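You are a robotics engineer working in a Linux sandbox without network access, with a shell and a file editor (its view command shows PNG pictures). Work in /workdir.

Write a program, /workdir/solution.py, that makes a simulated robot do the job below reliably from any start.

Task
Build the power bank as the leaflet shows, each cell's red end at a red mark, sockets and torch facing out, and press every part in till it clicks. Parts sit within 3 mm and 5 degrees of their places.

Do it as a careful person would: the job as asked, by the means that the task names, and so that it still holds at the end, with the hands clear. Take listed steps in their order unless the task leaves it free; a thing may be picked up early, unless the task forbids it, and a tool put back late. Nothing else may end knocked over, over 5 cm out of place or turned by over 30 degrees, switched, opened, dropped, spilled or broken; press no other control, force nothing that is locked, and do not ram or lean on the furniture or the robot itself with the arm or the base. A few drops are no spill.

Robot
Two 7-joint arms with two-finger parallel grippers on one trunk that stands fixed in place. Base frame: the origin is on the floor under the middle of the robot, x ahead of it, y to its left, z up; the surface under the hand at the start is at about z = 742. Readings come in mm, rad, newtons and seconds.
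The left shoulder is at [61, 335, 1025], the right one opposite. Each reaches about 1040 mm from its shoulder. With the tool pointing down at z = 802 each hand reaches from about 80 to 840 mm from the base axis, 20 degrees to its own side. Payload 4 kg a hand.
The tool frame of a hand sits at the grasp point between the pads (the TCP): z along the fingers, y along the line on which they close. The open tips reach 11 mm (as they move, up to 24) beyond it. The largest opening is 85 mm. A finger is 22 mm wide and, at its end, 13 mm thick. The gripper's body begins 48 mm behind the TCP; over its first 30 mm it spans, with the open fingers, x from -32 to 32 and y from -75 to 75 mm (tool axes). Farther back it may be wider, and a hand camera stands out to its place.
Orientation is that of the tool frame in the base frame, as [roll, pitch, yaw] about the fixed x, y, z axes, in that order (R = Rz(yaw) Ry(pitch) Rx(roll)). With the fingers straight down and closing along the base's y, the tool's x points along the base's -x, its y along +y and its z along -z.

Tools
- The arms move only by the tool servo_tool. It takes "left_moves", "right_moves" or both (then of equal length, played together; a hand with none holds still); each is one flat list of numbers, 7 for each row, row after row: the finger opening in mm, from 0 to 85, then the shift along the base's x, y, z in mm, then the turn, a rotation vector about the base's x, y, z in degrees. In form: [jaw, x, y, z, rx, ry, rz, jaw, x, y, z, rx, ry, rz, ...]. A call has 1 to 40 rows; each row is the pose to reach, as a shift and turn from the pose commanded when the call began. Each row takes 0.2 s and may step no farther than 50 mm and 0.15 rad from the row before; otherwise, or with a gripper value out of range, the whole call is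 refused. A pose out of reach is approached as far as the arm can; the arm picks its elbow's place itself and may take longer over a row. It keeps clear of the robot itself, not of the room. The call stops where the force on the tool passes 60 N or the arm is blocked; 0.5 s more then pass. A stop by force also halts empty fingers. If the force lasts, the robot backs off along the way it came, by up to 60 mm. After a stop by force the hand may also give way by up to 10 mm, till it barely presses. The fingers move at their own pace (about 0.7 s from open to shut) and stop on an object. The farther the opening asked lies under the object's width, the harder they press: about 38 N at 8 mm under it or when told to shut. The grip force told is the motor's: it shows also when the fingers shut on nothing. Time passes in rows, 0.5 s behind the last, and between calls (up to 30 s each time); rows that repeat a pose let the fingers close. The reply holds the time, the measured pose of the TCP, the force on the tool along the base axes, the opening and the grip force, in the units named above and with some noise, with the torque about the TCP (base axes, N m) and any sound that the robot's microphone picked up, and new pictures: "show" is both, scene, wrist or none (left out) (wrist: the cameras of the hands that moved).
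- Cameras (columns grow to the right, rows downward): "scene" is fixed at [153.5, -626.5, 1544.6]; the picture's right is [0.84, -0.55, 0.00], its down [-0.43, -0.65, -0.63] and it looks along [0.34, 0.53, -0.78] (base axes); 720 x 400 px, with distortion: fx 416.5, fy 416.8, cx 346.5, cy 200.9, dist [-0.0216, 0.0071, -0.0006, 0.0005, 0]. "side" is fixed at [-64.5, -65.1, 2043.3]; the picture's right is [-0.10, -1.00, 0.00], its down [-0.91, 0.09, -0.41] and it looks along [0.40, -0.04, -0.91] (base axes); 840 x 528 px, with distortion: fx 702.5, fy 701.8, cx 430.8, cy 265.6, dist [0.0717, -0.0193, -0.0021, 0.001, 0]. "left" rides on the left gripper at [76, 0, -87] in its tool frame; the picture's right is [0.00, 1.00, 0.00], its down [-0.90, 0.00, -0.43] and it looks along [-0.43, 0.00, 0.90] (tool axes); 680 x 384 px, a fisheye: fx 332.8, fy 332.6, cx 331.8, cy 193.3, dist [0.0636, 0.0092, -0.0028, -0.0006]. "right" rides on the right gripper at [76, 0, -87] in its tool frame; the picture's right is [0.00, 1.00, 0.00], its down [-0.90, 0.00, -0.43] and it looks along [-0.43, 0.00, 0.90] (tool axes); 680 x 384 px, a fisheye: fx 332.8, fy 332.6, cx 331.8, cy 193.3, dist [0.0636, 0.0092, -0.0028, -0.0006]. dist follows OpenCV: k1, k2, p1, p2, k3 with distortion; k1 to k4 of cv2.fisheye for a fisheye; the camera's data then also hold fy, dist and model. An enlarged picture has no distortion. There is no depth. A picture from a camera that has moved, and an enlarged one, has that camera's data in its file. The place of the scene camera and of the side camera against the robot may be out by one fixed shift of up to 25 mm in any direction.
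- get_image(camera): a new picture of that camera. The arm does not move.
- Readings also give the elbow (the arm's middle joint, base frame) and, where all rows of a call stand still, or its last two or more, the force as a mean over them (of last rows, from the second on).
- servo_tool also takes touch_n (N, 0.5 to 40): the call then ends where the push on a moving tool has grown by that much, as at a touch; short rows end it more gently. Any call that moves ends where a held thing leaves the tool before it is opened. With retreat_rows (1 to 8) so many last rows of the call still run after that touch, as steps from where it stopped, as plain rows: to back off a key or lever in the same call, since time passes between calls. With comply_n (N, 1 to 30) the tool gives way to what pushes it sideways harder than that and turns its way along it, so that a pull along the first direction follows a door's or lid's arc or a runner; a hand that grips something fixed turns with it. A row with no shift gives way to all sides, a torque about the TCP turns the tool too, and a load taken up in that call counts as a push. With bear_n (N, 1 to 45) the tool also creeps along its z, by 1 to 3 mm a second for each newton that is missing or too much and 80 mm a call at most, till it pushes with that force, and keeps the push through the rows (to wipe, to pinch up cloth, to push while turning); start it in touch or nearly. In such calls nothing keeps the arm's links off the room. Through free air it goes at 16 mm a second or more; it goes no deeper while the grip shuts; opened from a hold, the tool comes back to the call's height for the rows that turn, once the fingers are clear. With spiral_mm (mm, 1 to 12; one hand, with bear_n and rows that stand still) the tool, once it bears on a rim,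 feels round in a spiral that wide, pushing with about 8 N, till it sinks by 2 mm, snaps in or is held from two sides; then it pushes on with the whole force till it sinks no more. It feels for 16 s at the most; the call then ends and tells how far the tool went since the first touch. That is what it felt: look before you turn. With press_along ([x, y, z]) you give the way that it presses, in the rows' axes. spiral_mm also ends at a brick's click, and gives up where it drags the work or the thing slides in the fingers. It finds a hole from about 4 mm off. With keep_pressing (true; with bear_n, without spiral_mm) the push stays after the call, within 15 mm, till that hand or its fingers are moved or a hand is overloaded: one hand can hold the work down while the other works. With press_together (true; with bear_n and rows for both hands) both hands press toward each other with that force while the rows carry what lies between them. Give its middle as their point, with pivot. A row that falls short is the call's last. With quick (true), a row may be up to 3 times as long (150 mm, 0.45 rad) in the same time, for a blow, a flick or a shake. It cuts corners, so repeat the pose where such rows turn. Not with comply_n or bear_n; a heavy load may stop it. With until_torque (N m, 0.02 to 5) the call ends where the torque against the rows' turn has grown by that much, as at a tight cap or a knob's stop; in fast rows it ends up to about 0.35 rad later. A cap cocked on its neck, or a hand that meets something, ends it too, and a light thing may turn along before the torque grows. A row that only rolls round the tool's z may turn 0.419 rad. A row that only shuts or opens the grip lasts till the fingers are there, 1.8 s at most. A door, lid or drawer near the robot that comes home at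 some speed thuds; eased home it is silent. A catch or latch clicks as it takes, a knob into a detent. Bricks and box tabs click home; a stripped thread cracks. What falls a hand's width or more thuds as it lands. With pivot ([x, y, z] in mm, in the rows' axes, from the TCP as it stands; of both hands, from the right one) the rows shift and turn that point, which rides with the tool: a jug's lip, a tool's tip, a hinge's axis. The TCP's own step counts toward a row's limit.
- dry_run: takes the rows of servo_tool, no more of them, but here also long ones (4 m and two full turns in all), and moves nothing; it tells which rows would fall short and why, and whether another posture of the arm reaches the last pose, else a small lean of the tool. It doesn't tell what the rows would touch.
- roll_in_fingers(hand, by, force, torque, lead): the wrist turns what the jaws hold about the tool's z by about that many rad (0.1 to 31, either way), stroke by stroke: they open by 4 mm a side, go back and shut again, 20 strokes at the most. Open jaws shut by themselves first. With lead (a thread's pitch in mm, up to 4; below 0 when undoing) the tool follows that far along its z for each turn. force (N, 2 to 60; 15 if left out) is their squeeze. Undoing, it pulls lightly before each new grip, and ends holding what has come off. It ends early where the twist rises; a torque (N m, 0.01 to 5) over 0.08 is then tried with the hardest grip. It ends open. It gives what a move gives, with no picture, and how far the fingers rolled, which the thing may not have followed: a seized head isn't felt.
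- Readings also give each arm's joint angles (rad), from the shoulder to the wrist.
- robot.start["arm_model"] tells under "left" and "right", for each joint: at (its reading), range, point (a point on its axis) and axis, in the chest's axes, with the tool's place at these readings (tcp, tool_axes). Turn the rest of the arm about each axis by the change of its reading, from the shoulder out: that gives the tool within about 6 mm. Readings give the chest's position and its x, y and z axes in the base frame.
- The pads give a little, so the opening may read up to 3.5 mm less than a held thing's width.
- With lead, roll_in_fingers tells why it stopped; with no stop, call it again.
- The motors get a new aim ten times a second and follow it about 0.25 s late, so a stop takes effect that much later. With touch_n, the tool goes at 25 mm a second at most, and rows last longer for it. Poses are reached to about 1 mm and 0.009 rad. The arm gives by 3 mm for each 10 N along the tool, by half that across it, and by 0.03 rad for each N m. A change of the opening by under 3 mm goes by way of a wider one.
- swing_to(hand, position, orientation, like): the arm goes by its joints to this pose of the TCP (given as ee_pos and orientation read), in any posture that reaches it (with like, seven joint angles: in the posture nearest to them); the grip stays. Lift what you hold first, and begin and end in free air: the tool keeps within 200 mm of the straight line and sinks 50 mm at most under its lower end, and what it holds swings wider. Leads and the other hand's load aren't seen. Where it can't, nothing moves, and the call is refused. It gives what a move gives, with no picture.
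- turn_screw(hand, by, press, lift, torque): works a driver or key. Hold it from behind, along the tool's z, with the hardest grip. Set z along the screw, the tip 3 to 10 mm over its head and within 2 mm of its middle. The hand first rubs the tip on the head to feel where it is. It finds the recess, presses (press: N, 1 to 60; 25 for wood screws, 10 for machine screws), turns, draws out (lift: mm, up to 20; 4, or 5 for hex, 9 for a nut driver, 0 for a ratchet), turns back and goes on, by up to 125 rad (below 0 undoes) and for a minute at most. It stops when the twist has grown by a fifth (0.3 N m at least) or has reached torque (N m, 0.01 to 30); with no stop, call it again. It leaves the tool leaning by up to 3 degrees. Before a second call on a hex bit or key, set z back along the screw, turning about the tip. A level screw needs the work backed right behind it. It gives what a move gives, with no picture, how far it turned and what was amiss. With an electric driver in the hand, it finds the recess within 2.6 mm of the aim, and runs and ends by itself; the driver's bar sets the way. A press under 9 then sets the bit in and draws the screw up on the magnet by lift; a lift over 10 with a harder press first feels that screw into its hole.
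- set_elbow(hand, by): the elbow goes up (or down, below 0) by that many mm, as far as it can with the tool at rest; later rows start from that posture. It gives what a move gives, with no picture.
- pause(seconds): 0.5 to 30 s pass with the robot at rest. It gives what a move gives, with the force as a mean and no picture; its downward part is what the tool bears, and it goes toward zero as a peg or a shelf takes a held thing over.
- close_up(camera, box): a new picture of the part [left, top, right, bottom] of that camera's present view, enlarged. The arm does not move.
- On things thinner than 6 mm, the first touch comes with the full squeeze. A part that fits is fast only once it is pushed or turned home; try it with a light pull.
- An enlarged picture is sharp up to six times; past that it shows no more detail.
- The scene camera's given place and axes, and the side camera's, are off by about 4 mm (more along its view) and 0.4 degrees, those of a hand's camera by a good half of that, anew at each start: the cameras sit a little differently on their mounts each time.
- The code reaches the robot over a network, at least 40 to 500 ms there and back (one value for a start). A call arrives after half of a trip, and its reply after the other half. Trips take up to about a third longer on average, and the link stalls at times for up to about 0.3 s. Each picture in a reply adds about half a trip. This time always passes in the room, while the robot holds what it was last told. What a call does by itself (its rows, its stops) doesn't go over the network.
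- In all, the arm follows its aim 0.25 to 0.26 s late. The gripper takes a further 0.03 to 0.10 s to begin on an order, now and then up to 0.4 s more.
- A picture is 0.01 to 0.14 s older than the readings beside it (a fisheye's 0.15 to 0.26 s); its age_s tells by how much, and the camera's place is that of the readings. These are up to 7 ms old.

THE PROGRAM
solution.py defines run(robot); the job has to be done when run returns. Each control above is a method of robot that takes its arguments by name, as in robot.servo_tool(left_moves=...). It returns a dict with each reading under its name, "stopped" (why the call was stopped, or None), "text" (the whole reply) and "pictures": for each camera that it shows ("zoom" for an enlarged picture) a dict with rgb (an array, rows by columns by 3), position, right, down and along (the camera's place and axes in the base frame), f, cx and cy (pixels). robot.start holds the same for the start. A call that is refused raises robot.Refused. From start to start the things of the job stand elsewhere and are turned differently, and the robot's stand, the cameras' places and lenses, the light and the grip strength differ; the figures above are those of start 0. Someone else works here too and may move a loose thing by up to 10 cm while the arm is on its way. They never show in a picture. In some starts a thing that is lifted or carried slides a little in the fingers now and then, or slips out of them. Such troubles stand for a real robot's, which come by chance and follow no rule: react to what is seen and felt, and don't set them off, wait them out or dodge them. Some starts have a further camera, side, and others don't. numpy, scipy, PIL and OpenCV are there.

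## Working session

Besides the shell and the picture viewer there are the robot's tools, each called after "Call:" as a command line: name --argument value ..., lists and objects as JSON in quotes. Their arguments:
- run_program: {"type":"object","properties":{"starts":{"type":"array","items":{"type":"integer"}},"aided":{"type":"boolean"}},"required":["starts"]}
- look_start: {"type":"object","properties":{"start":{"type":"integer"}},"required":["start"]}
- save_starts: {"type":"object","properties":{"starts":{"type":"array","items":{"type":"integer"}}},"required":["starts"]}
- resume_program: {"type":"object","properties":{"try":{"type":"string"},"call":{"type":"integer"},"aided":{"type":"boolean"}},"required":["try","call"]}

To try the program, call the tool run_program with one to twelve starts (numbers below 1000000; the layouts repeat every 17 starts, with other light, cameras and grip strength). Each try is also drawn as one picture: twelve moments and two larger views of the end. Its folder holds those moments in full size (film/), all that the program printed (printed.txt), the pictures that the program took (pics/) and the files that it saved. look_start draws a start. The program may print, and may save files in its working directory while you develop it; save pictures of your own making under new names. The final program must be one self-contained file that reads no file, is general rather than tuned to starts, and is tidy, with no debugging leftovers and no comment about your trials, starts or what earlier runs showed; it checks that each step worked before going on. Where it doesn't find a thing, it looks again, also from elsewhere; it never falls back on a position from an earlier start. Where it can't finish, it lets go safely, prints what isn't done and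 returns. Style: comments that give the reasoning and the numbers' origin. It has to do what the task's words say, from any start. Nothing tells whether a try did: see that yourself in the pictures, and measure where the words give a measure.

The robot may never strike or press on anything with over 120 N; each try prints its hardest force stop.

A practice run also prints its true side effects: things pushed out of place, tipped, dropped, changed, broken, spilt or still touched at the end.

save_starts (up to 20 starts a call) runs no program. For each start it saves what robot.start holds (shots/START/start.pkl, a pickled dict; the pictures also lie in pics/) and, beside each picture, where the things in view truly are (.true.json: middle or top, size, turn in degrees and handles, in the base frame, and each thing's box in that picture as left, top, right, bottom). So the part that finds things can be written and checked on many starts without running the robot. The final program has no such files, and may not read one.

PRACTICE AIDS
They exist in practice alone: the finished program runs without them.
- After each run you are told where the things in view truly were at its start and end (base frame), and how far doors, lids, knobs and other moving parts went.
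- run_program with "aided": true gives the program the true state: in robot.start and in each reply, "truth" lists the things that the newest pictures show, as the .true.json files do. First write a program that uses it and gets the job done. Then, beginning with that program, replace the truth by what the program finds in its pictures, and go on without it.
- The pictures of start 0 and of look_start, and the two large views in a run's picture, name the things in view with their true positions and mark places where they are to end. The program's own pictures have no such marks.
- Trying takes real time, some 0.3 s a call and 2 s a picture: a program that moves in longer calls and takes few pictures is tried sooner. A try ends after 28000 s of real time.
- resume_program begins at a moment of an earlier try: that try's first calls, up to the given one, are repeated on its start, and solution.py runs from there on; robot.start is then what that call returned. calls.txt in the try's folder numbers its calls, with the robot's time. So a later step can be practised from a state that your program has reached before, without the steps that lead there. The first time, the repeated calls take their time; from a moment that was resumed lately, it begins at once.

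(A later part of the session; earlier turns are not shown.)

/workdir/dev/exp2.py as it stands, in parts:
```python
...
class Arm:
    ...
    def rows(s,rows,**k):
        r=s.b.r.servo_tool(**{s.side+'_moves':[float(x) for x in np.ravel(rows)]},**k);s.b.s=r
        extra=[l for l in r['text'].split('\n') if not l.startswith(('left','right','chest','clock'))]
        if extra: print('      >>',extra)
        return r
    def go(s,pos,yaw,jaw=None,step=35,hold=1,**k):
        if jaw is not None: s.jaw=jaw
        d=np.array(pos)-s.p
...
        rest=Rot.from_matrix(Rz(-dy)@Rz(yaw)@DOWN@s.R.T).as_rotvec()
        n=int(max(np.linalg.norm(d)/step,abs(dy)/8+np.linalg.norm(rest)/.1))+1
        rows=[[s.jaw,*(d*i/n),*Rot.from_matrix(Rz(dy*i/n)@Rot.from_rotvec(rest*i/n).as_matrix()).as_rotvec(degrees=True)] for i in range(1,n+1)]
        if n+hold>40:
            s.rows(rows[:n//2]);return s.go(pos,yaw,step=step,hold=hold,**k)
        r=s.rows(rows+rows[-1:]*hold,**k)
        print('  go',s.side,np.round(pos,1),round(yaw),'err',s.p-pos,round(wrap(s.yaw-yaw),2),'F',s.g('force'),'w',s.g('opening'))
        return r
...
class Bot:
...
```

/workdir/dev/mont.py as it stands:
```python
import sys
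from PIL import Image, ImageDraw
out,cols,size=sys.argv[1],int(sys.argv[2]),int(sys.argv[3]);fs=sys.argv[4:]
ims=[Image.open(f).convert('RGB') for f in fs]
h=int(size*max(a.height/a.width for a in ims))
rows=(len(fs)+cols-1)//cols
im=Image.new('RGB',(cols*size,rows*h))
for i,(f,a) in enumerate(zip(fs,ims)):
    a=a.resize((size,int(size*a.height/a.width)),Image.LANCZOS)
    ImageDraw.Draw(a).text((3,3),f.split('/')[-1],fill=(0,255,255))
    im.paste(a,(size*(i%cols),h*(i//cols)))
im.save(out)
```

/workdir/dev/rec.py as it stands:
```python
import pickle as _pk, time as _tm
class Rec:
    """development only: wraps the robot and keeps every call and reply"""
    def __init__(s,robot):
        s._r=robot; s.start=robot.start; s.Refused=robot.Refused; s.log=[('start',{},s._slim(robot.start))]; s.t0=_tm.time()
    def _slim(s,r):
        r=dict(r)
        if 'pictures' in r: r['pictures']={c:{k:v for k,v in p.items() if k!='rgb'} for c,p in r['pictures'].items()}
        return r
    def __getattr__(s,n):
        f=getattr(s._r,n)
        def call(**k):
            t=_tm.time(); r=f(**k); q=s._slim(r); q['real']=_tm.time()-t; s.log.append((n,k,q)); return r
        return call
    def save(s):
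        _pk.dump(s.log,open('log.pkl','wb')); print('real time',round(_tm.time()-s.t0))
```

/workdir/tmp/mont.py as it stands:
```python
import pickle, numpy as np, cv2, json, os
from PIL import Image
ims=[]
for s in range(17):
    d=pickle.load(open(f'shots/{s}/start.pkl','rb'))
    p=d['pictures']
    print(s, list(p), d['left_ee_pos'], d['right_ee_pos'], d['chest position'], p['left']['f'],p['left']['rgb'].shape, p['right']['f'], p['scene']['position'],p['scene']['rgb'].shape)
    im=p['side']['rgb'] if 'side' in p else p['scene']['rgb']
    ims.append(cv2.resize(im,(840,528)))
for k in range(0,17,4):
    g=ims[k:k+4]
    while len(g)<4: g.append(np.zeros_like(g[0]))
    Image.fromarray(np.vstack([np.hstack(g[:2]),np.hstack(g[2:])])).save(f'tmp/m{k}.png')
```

```bash
cd /workdir/runs/010_start0; head -c 2500 printed.txt; python3 ../../dev/mont.py ../../tmp/a.png 4 400 g_board.png done_board.png done_socket.png done_torch.png done_display.png all.png done_top.png done_button.png
```

```text
PART white 0
  grip 0 51.2 37.3 [ 597.5 -122.   766.4] [-0.2  0.4  0.5]
touch at 1.8000000000000682
   >> snap
   PRESS 47.5/1.8 46.5/3.0snap [ 509.5 -109.9] [ 0.21 -0.33]
  grip 59 59.0 0.1 [ 509.6 -109.9  787.4] [-1.1  0.  -0.9]
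press at 0 0
   PRESS 58.2/2.4 58.1/6.1 58.0/8.7 58.0/10.5 57.9/14.0 57.9/16.3 57.8/19.9 57.8/21.6 [ 511.1 -110.2] [-4.51 -3.11]
press at -30 0
   PRESS 58.0/2.2 57.9/6.2 57.8/8.7 57.8/10.1 57.7/13.8 57.6/17.6 57.6/19.1 57.5/22.5 57.5/24.2 58.0/28.6 [511.8 -81. ] [-6.54 -4.12]
press at -44 0
   PRESS 58.6/1.9 58.5/5.2 58.2/7.8 58.2/10.2 58.1/11.7 58.0/13.3 57.9/17.2 57.9/21.1 57.8/23.0 57.8/24.5 57.8/27.8 [510.7 -65.6] [-5.73 -3.71]
press at 44 0
   PRESS 60.7/2.0 60.4/5.9 60.2/8.8 60.0/12.2 59.7/13.7 59.7/16.6 59.4/20.5 59.2/22.5 59.0/23.7 58.7/28.0 [ 511.4 -153.1] [-5.31 -2.01]
press at -59 0
   PRESS 60.4/3.0 60.2/5.0 59.9/7.3 59.6/8.6 59.3/11.1 58.8/12.8 58.3/15.5 58.2/18.6 58.1/20.2 58.1/22.2 58.0/23.6 58.0/25.2 [509.4 -52. ] [-4.44 -2.66]
press at 0 0
   PRESS 58.3/2.4 58.2/6.2 58.1/8.3 58.1/10.6 58.0/14.1 57.9/17.3 57.9/19.3 57.9/21.2 [ 510.3 -109.5] [-4.15 -1.94]
PART board 0
  grip 0 35.8 37.9 [ 393.6 -450.6  765.3] [0.1 0.3 2.3]
touch at 1.67999999999995
  grip 44 44.3 0.1 [ 511.7 -109.9  802.6] [-1.3  0.3  0.5]
press at -16 0
   PRESS 70.4/3.4 70.4/3.9 70.3/7.3 70.3/10.0 70.3/9.8 70.3/11.3 [510.1 -93.3] [-1.03 -0.09]
PART socket 0
  grip 0 30.1 37.7 [ 482.2 -446.2  773. ] [0.3 0.1 2.2]
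touch at 0.5
  grip 38 38.0 0.1 [510.6 -51.5 809.5] [ 0.4  0.4 -0.2]
press at -59 0
   >> snap
   PRESS 69.4/0.7 69.3/2.1 69.3/4.5 69.3/4.6 69.2/5.5 69.2/7.7 69.2/9.8 69.2/11.3 [509.2 -50.4] [-2.85 -1.56]
PART torch 180
  grip 0 24.0 37.8 [ 503.7 -212.2  768.7] [1.2 2.1 3.3]
touch at -2.9500000000000455
  grip 32 32.1 0.1 [ 510.1 -171.   805.9] [0.  0.6 0.2]
press at 60 0
   >> snap
   PRESS 71.3/2.3 70.4/3.0snap [ 510. -170.] [-0.16 -0.1 ]
PART display 0
  grip 0 21.3 37.3 [ 338.3 -269.   770.3] [0.7 0.1 0.1]
touch at 1.9249999999999545
  grip 29 28.9 0.0 [ 510.2 -128.   812. ] [ 0.5 -0.8 -0.6]
press at 18 0
   PRESS 75.7/0.8 75.5/1.9 75.3/4.3 75.2/6.1 75.1/7.7 75.0/9.2 74.7/11.3 [ 511.6 -127.6] [-0.92  0.36]
press at 18 0
   PRESS 75.4/2.2 75.1/6.0 75.1/8.1 75.0/9.6 74.8/11.6 74.7/14.7 74.7/16.5 74.4/19.9 74.4/21.4 74.1/23.2 74.0/26.5 [ 514.2 -126.8] [-0.18  0.4 ]
press at 60 0
   >> pop
   PRESS 70.4/3.7 70.3/5.7 70.3/8.4 70.3/10.2 70.1/13.7pop 70.1/17.7 70.0/19.7 69.9/23.2 69.9/25.3 [ 511.5 -169.7] [-4.96 -1.89]
press at -59 0
   PRE
```

View /workdir/tmp/a.png

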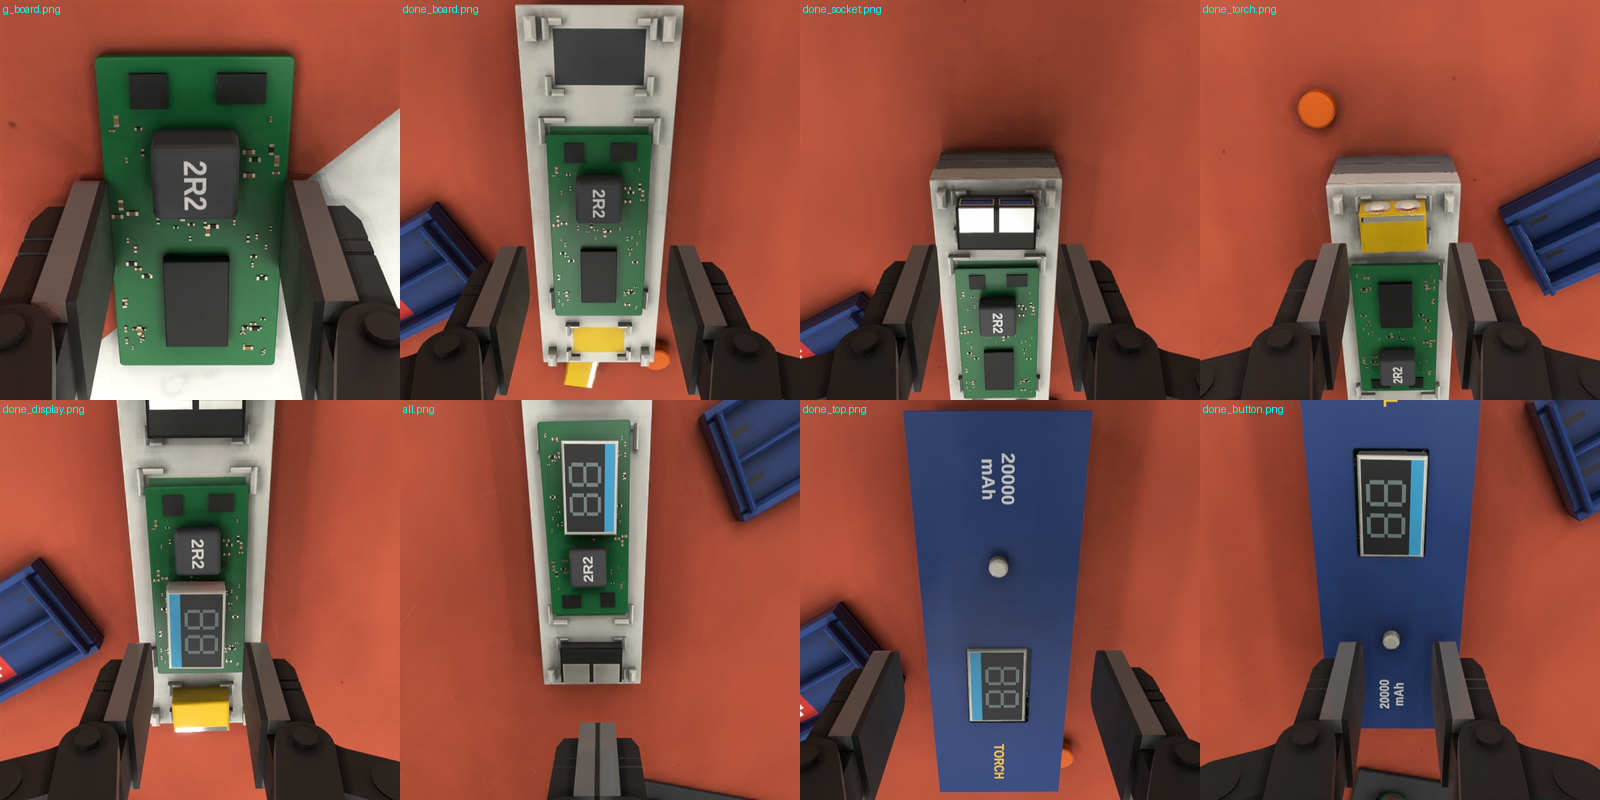

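```bash
cd /workdir; cat > dev/main6.py <<'E'
def main(robot):
    b=Bot(robot);a=b.R
    r=robot.swing_to(hand='right',position=[450,-250,860],orientation=[np.pi,0,np.pi/2*3],like=[0.2,0.6,0,1.7,0,0.9,-1.7]);b.s=r
    print(r['clock'],r['right_joint angles'],r['right_ee_pos'],r['right_elbow'],r['stopped'])
    cmd=np.array([450,-250,860.])
    def seq(name,steps,n=1,**k):
        nonlocal cmd
        out=[]
        for d in steps:
            d=np.array(d,float);a.rows([[85,*(d*min(1,(i+1)/max(1,n-1))),0,0,0] for i in range(n)],**k);cmd=cmd+d
            out.append(' '.join(f'{x:.1f}' for x in a.p-cmd))
        print(name,' | '.join(out),b.s['clock'])
    seq('zero',[[0,0,0]]*4)
    seq('tiny',[[0.05,0,0]]*8)
    seq('x.3',[[0.3,0,0]]*10)
    seq('y.3',[[0,0.3,0]]*10)
    seq('y-.3',[[0,-0.3,0]]*10)
    seq('z-1',[[0,0,-1]]*10)
    seq('z-4',[[0,0,-4]]*8,2)
    seq('updown',[[0,0,10],[0,0,-10]]*4,3)
    seq('zero',[[0,0,0]]*3,5)
    seq('updown touch',[[0,0,10],[0,0,-10]]*4,4,touch_n=3)
    seq('xy',[[10,0,0],[-10,0,0],[0,10,0],[0,-10,0]]*2,3)
    print(b.s['right_joint angles'])
    r=robot.swing_to(hand='right',position=[550,-50,860],orientation=[np.pi,0,np.pi/2*1],like=[0.5,0.6,0,1.7,0,0.9,1.2]);b.s=r
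    print(r['clock'],r['right_joint angles'],r['right_ee_pos'],r['right_elbow'],r['stopped'])
    for i in range(4):
        a.go([400,-300,830],60);print(b.s['right_joint angles'],b.s['right_elbow'])
        a.go([500,0,830],200);print(b.s['right_joint angles'],b.s['right_elbow'])
E
cat dev/rec.py dev/exp2.py dev/main6.py > solution.py; sed -i "s/        print('  go'/        0 and print('  go'/" solution.py
```

```text
(no output)
```

Call:
run_program --starts '[0]' --aided true

```text
start 0: the program crashed; ended at 92 s after 89 calls; force stops 0; side effects: none; picture: runs/011_start0/film.png
truly, at the start (base frame, mm): blue bottom shell middle [385.0, -175.0, 751.0], turned -150.0 degrees; green cell middle [398.0, 325.0, 749.0], turned -3.0 degrees; green cell middle [467.0, 191.0, 755.0], turned 77.0 degrees; green cell middle [522.0, 180.0, 758.0], turned 148.0 degrees; green cell middle [629.0, 131.0, 751.0], turned -113.0 degrees; grey cell deck middle [510.0, -110.0, 756.0], turned -90.0 degrees; green cell middle [365.0, 139.0, 757.0], turned -28.0 degrees; green cell middle [424.0, 111.0, 755.0], turned -103.0 degrees; green cell middle [473.0, 100.0, 755.0], turned -103.0 degrees; green cell middle [521.0, 89.0, 755.0], turned 77.0 degrees; white board deck middle [596.0, -121.0, 751.0], turned -89.0 degrees; green charger board middle [392.0, -451.0, 747.0], turned -134.0 degrees; black socket block middle [482.0, -447.0, 747.0], turned 51.0 degrees; yellow torch middle [503.0, -214.0, 748.0], turned -10.0 degrees; charge display middle [338.0, -269.0, 747.0], turned -103.0 degrees; blue top shell middle [494.0, -336.0, 752.0], turned 158.0 degrees
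truly, at the end (base frame, mm): blue bottom shell middle [385.0, -175.0, 751.0], turned -150.0 degrees; green cell middle [398.0, 325.0, 749.0], turned -3.0 degrees; green cell middle [467.0, 191.0, 755.0], turned 77.0 degrees; green cell middle [522.0, 180.0, 758.0], turned 148.0 degrees; green cell middle [629.0, 131.0, 751.0], turned -113.0 degrees; grey cell deck middle [510.0, -110.0, 756.0], turned -90.0 degrees; green cell middle [365.0, 139.0, 757.0], turned -28.0 degrees; green cell middle [424.0, 111.0, 755.0], turned -103.0 degrees; green cell middle [473.0, 100.0, 755.0], turned -103.0 degrees; green cell middle [521.0, 89.0, 755.0], turned 77.0 degrees; white board deck middle [596.0, -121.0, 751.0], turned -89.0 degrees; green charger board middle [392.0, -451.0, 747.0], turned -134.0 degrees; black socket block middle [482.0, -447.0, 747.0], turned 51.0 degrees; yellow torch middle [503.0, -214.0, 748.0], turned -10.0 degrees; charge display middle [338.0, -269.0, 747.0], turned -103.0 degrees; blue top shell middle [494.0, -336.0, 752.0], turned 158.0 degrees
4.7 [0.073, 0.469, -0.171, 1.941, 0.115, 0.74, -1.883] [450.1, -249.9, 859.7] [248.1, -320.7, 1398.6] None
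zero 0.2 0.0 -0.3 | 0.2 0.0 -0.3 | 0.2 0.0 -0.3 | 0.2 0.0 -0.3 8.0
tiny 0.1 0.0 0.8 | 0.1 0.0 0.7 | 0.0 0.0 0.7 | -0.0 0.0 0.7 | -0.1 0.0 0.7 | 0.9 -0.6 0.7 | 0.7 -0.6 0.6 | 0.7 -0.6 0.7 14.6
x.3 0.4 -0.5 0.7 | 0.5 0.2 -0.5 | 0.1 0.2 -0.4 | 1.0 -0.2 0.8 | 0.6 -0.1 0.7 | 0.3 -0.2 0.7 | -0.0 -0.2 0.7 | 0.6 -1.0 0.5 | 1.0 0.1 0.6 | 1.5 -0.5 0.6 22.8
y.3 1.0 0.6 0.4 | 1.0 0.3 0.5 | -0.1 0.4 0.3 | -0.0 -0.0 0.4 | -0.0 -0.3 0.3 | -0.0 -0.6 0.4 | 0.7 -0.0 -0.5 | 0.7 -0.2 0.5 | -0.0 0.2 0.4 | 0.5 0.7 0.5 31.0
y-.3 -0.1 0.3 0.3 | -0.0 0.6 0.5 | 1.1 -0.1 0.4 | 0.1 -0.4 0.5 | 0.2 -0.1 0.6 | 0.4 0.2 -0.6 | 0.5 0.6 -0.5 | 0.5 0.9 -0.5 | -0.3 0.0 -0.3 | -0.2 0.3 -0.2 39.2
z-1 -0.1 0.4 -0.5 | -0.0 0.4 0.6 | 0.3 -0.3 -0.3 | 0.7 -0.1 0.4 | 0.4 -0.3 -0.7 | 0.6 -0.3 -0.6 | 0.6 -0.3 0.5 | 0.5 -0.3 0.2 | 0.9 -0.1 0.2 | 0.5 1.0 0.2 47.4
z-4 -0.1 0.2 0.1 | 0.2 0.4 0.2 | -0.3 0.8 -0.2 | -0.0 0.7 -0.1 | 0.1 0.1 0.2 | 0.2 0.0 0.1 | 0.5 0.2 0.0 | 0.4 0.3 0.4 55.6
updown 0.3 0.2 0.4 | -0.2 -0.1 0.7 | -0.0 0.2 -0.2 | 0.1 0.1 0.1 | -0.1 0.4 0.6 | -0.0 0.3 0.2 | -0.3 -0.1 -0.1 | -0.5 0.4 0.0 65.4
zero -0.4 0.4 0.1 | -0.4 0.4 0.1 | -0.4 0.4 0.1 70.3
updown touch -0.7 1.0 -0.4 | 0.5 0.3 -0.1 | 0.7 -0.4 -0.4 | 0.2 0.2 0.0 | 0.2 1.4 0.0 | 0.7 -0.3 -0.3 | 0.8 0.5 0.0 | 1.2 0.0 0.5 81.6
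xy 0.3 -0.3 -0.6 | 0.4 -0.1 -0.2 | 0.1 -1.1 0.2 | 0.1 -0.9 0.1 | 0.1 -0.1 0.0 | 0.3 0.3 0.5 | -0.6 0.0 0.2 | 0.1 -0.2 1.3 91.4
[0.087, 0.555, -0.154, 1.97, 0.138, 0.625, -1.901]
real time 56
Traceback (most recent call last):
  File "solution.py", line 75, in run
    try: main(robot)
         ~~~~^^^^^^^
  File "solution.py", line 107, in main
    r=robot.swing_to(hand='right',position=[550,-50,860],orientation=[np.pi,0,np.pi/2*1],like=[0.5,0.6,0,1.7,0,0.9,1.2]);b.s=r
  File "solution.py", line 13, in call
    t=_tm.time(); r=f(**k); q=s._slim(r); q['real']=_tm.time()-t; s.log.append((n,k,q)); return r
                    ~^^^^^
Refused: it found no way there; nothing moved
```

```bash
cd /workdir && ls -la . dev tmp runs shots | head -150 && cat dev/rec.py && cat dev/geo.py && cat dev/exp2.py
```

```text
.:
total 40
drwxr-xr-x  8 agent agent 4096 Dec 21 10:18 .
drwxr-xr-x 22 root  root  4096 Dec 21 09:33 ..
drwxr-xr-x  2 agent agent 4096 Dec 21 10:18 dev
drwxr-xr-x  2 agent agent 4096 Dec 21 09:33 pics
drwxr-xr-x 12 agent agent 4096 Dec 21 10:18 runs
drwxr-xr-x 19 agent agent 4096 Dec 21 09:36 shots
-rw-r--r--  1 agent agent 5516 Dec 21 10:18 solution.py
drwxr-xr-x  3 agent agent 4096 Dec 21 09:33 start0
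drwxr-xr-x  2 agent agent 4096 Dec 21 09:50 tmp

dev:
total 48
drwxr-xr-x 2 agent agent 4096 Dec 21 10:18 .
drwxr-xr-x 8 agent agent 4096 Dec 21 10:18 ..
-rw-r--r-- 1 agent agent 3297 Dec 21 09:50 exp2.py
-rw-r--r-- 1 agent agent 1579 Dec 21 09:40 explib.py
-rw-r--r-- 1 agent agent 1613 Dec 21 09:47 geo.py
-rw-r--r-- 1 agent agent  942 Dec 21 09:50 main2.py
-rw-r--r-- 1 agent agent 2050 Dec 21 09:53 main3.py
-rw-r--r-- 1 agent agent 1851 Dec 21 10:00 main4.py
-rw-r--r-- 1 agent agent 2525 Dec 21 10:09 main5.py
-rw-r--r-- 1 agent agent 1462 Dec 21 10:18 main6.py
-rw-r--r-- 1 agent agent  509 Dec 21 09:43 mont.py
-rw-r--r-- 1 agent agent  751 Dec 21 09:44 rec.py

runs:
total 48
drwxr-xr-x 12 agent agent 4096 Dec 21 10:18 .
drwxr-xr-x  8 agent agent 4096 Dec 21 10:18 ..
drwxr-xr-x  4 agent agent 4096 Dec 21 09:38 002_start0
drwxr-xr-x  4 agent agent 4096 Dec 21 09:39 003_start0
drwxr-xr-x  4 agent agent 4096 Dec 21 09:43 004_start0
drwxr-xr-x  4 agent agent 4096 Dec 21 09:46 005_start0
drwxr-xr-x  4 agent agent 4096 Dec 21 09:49 006_start0
drwxr-xr-x  4 agent agent 4096 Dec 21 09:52 007_start0
drwxr-xr-x  4 agent agent 4096 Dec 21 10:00 008_start0
drwxr-xr-x  4 agent agent 4096 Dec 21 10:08 009_start0
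drwxr-xr-x  4 agent agent 4096 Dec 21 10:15 010_start0
drwxr-xr-x  4 agent agent 4096 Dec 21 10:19 011_start0

shots:
total 76
drwxr-xr-x 19 agent agent 4096 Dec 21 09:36 .
drwxr-xr-x  8 agent agent 4096 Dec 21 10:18 ..
drwxr-xr-x  3 agent agent 4096 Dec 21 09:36 0
drwxr-xr-x  3 agent agent 4096 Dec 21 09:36 1
drwxr-xr-x  3 agent agent 4096 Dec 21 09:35 10
drwxr-xr-x  3 agent agent 4096 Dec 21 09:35 11
drwxr-xr-x  3 agent agent 4096 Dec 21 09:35 12
drwxr-xr-x  3 agent agent 4096 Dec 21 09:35 13
drwxr-xr-x  3 agent agent 4096 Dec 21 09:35 14
drwxr-xr-x  3 agent agent 4096 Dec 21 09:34 15
drwxr-xr-x  3 agent agent 4096 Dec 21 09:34 16
drwxr-xr-x  3 agent agent 4096 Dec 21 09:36 2
drwxr-xr-x  3 agent agent 4096 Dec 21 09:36 3
drwxr-xr-x  3 agent agent 4096 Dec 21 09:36 4
drwxr-xr-x  3 agent agent 4096 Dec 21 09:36 5
drwxr-xr-x  3 agent agent 4096 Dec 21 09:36 6
drwxr-xr-x  3 agent agent 4096 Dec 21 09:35 7
drwxr-xr-x  3 agent agent 4096 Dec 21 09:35 8
drwxr-xr-x  3 agent agent 4096 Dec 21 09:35 9

tmp:
total 17820
drwxr-xr-x 2 agent agent    4096 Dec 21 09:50 .
drwxr-xr-x 8 agent agent    4096 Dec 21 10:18 ..
-rw-r--r-- 1 agent agent 1358578 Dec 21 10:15 a.png
-rw-r--r-- 1 agent agent     464 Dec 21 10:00 a.py
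-rw-r--r-- 1 agent agent 2791878 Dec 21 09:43 b.png
-rw-r--r-- 1 agent agent    2002 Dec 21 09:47 ba.py
-rw-r--r-- 1 agent agent 2730723 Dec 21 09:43 c.png
-rw-r--r-- 1 agent agent 1970043 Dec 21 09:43 d.png
-rw-r--r-- 1 agent agent     703 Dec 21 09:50 k.py
-rw-r--r-- 1 agent agent     176 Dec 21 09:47 m0.npy
-rw-r--r-- 1 agent agent 2266678 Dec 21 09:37 m0.png
-rw-r--r-- 1 agent agent 2154964 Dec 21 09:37 m12.png
-rw-r--r-- 1 agent agent  573398 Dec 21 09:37 m16.png
-rw-r--r-- 1 agent agent 2239100 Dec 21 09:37 m4.png
-rw-r--r-- 1 agent agent 2111618 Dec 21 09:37 m8.png
-rw-r--r-- 1 agent agent     632 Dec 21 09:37 mont.py
-rw-r--r-- 1 agent agent     395 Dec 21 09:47 r.py
-rw-r--r-- 1 agent agent     421 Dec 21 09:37 truth.py
import pickle as _pk, time as _tm
class Rec:
    """development only: wraps the robot and keeps every call and reply"""
    def __init__(s,robot):
        s._r=robot; s.start=robot.start; s.Refused=robot.Refused; s.log=[('start',{},s._slim(robot.start))]; s.t0=_tm.time()
    def _slim(s,r):
        r=dict(r)
        if 'pictures' in r: r['pictures']={c:{k:v for k,v in p.items() if k!='rgb'} for c,p in r['pictures'].items()}
        return r
    def __getattr__(s,n):
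        f=getattr(s._r,n)
        def call(**k):
            t=_tm.time(); r=f(**k); q=s._slim(r); q['real']=_tm.time()-t; s.log.append((n,k,q)); return r
        return call
    def save(s):
        _pk.dump(s.log,open('log.pkl','wb')); print('real time',round(_tm.time()-s.t0))
import pickle,numpy as np,cv2,glob,json
from scipy.spatial.transform import Rotation as Rot
from PIL import Image
np.set_printoptions(precision=2,suppress=True,linewidth=160)
def project(p,X):
    X=np.atleast_2d(X)-p['position']
    x,y,z=X@p['right'],X@p['down'],X@p['along']
    if p.get('model')=='fisheye':
        r=np.hypot(x,y)+1e-9;th=np.arctan2(r,z);k=p['dist']
        d=th*(1+k[0]*th**2+k[1]*th**4+k[2]*th**6+k[3]*th**8)
        return np.c_[p['cx']+p['f']*d*x/r,p['cy']+p['fy']*d*y/r]
    return np.c_[p['cx']+p['f']*x/z,p['cy']+p.get('fy',p['f'])*y/z]
def fix(p,m):
    p=dict(p);C=np.c_[p['right'],p['down'],p['along']]
    p['position']=p['position']+C@m[:3];C=C@Rot.from_rotvec(m[3:6]).as_matrix()
    p['right'],p['down'],p['along']=C.T
    return p
def rect(p,c,yaw,z,hx,hy,s):
    xs=(np.arange(int(2*hx*s))+.5)/s-hx; ys=hy-(np.arange(int(2*hy*s))+.5)/s
    X,Y=np.meshgrid(xs,ys);a=np.radians(yaw)
    W=np.stack([c[0]+X*np.cos(a)-Y*np.sin(a),c[1]+X*np.sin(a)+Y*np.cos(a),X*0+z],-1)
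    uv=project(p,W.reshape(-1,3)).reshape(*X.shape,2).astype('f4')
    return cv2.remap(p['rgb'],uv[...,0],uv[...,1],cv2.INTER_CUBIC)
def grid(im,hx,hy,s,step=10):
    im=im.copy();o=im.copy()
    for x in np.arange(-(hx//step)*step,hx,step):
        u=int(round((x+hx)*s-.5));cv2.line(o,(u,0),(u,im.shape[0]),(0,255,255),1);cv2.putText(im,str(int(x)),(u+2,10),0,.35,(255,255,0))
    for y in np.arange(-(hy//step)*step,hy,step):
        v=int(round((hy-y)*s-.5));cv2.line(o,(0,v),(im.shape[1],v),(0,255,255),1);cv2.putText(im,str(int(y)),(0,v-2),0,.35,(255,255,0))
    return cv2.addWeighted(im,.75,o,.25,0)
import numpy as np, pickle
from scipy.spatial.transform import Rotation as Rot
from PIL import Image
np.set_printoptions(precision=2,suppress=True,linewidth=160)
DOWN=np.diag([-1.,1,-1])
def Rz(a):
    c,s=np.cos(np.radians(a)),np.sin(np.radians(a));return np.array([[c,-s,0],[s,c,0],[0,0,1]])
def wrap(a): return (a+180)%360-180
def tip(w): return np.interp(w,[0,18,30,40,51,65,75,85],[24,24.2,23.7,22.4,20.8,17.6,14.6,10.9])
class Arm:
    def __init__(s,bot,side):
        s.b=bot;s.side=side;s.jaw=85
    def g(s,k): return np.array(s.b.s[s.side+'_'+k])
    @property
    def p(s): return s.g('ee_pos')
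    @property
    def R(s): return Rot.from_euler('xyz',s.g('orientation')).as_matrix()
    @property
    def yaw(s): return np.degrees(np.arctan2(-s.R[1,0],-s.R[0,0]))
    def q7(s,pos,yaw):
        sh=np.array([61,335 if s.side=='left' else -335]);az=np.degrees(np.arctan2(pos[1]-sh[1],pos[0]-sh[0]))
        return wrap(180+yaw-az+15*(1 if s.side=='right' else .5))
    def rows(s,rows,**k):
        r=s.b.r.servo_tool(**{s.side+'_moves':[float(x) for x in np.ravel(rows)]},**k);s.b.s=r
        extra=[l for l in r['text'].split('\n') if not l.startswith(('left','right','chest','clock'))]
        if extra: print('      >>',extra)
        return r
    def go(s,pos,yaw,jaw=None,step=35,hold=1,**k):
        if jaw is not None: s.jaw=jaw
        d=np.array(pos)-s.p
        dy=wrap(yaw-s.yaw);want=s.q7(pos,yaw)-np.degrees(s.g('joint angles')[6])*(1 if s.side=='right' else -1)
        if abs(dy)>5: dy+=360*round((want-dy)/360)
        rest=Rot.from_matrix(Rz(-dy)@Rz(yaw)@DOWN@s.R.T).as_rotvec()
        n=int(max(np.linalg.norm(d)/step,abs(dy)/8+np.linalg.norm(rest)/.1))+1
        rows=[[s.jaw,*(d*i/n),*Rot.from_matrix(Rz(dy*i/n)@Rot.from_rotvec(rest*i/n).as_matrix()).as_rotvec(degrees=True)] for i in range(1,n+1)]
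        if n+hold>40:
            s.rows(rows[:n//2]);return s.go(pos,yaw,step=step,hold=hold,**k)
        r=s.rows(rows+rows[-1:]*hold,**k)
        print('  go',s.side,np.round(pos,1),round(yaw),'err',s.p-pos,round(wrap(s.yaw-yaw),2),'F',s.g('force'),'w',s.g('opening'))
        return r
    def grip(s,w,**k):
        s.jaw=w;r=s.rows([[w,0,0,0,0,0,0]]*2,**k);print('  grip',w,s.g('opening'),s.g('gripper_force'),s.p,s.g('force'));return r
    def shift(s,d,n=1,**k):
        return s.rows([[s.jaw,*(np.array(d)*i/n),0,0,0] for i in range(1,n+1)]+[[s.jaw,*d,0,0,0]]*(0 if 'touch_n' in k else 2),**k)
    def probe(s,fmax,step=1.5):
        tot=0
        for i in range(25):
            r=s.shift([0,0,-step]);tot+=step
            f=np.array(r[s.side+'_mean force']);print('    press',s.p,f,s.g('moment'))
            if f[2]>fmax or r['stopped']: break
        return tot
    def look(s,name,box=(200,130,464,384)):
        z=s.b.r.close_up(camera=s.side,box=list(box))['pictures']['zoom'];Image.fromarray(z['rgb']).save(name+'.png');pickle.dump(z,open(name+'.pkl','wb'))
class Bot:
    def __init__(s,r):
        s.r=r;s.s=r.start;s.L=Arm(s,'left');s.R=Arm(s,'right')
def run(robot):
    robot=Rec(robot)
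    try: main(robot)
    finally: robot.save()
def pick(a,c,yaw,w_open,w,ztip):
    a.go([c[0],c[1],ztip+tip(w)+50],yaw,jaw=w_open)
    a.go([c[0],c[1],ztip+tip(w)+15],yaw)
    a.go([c[0],c[1],ztip+tip(w)],yaw,step=8)
    a.grip(0)
    a.shift([0,0,50],3)
```

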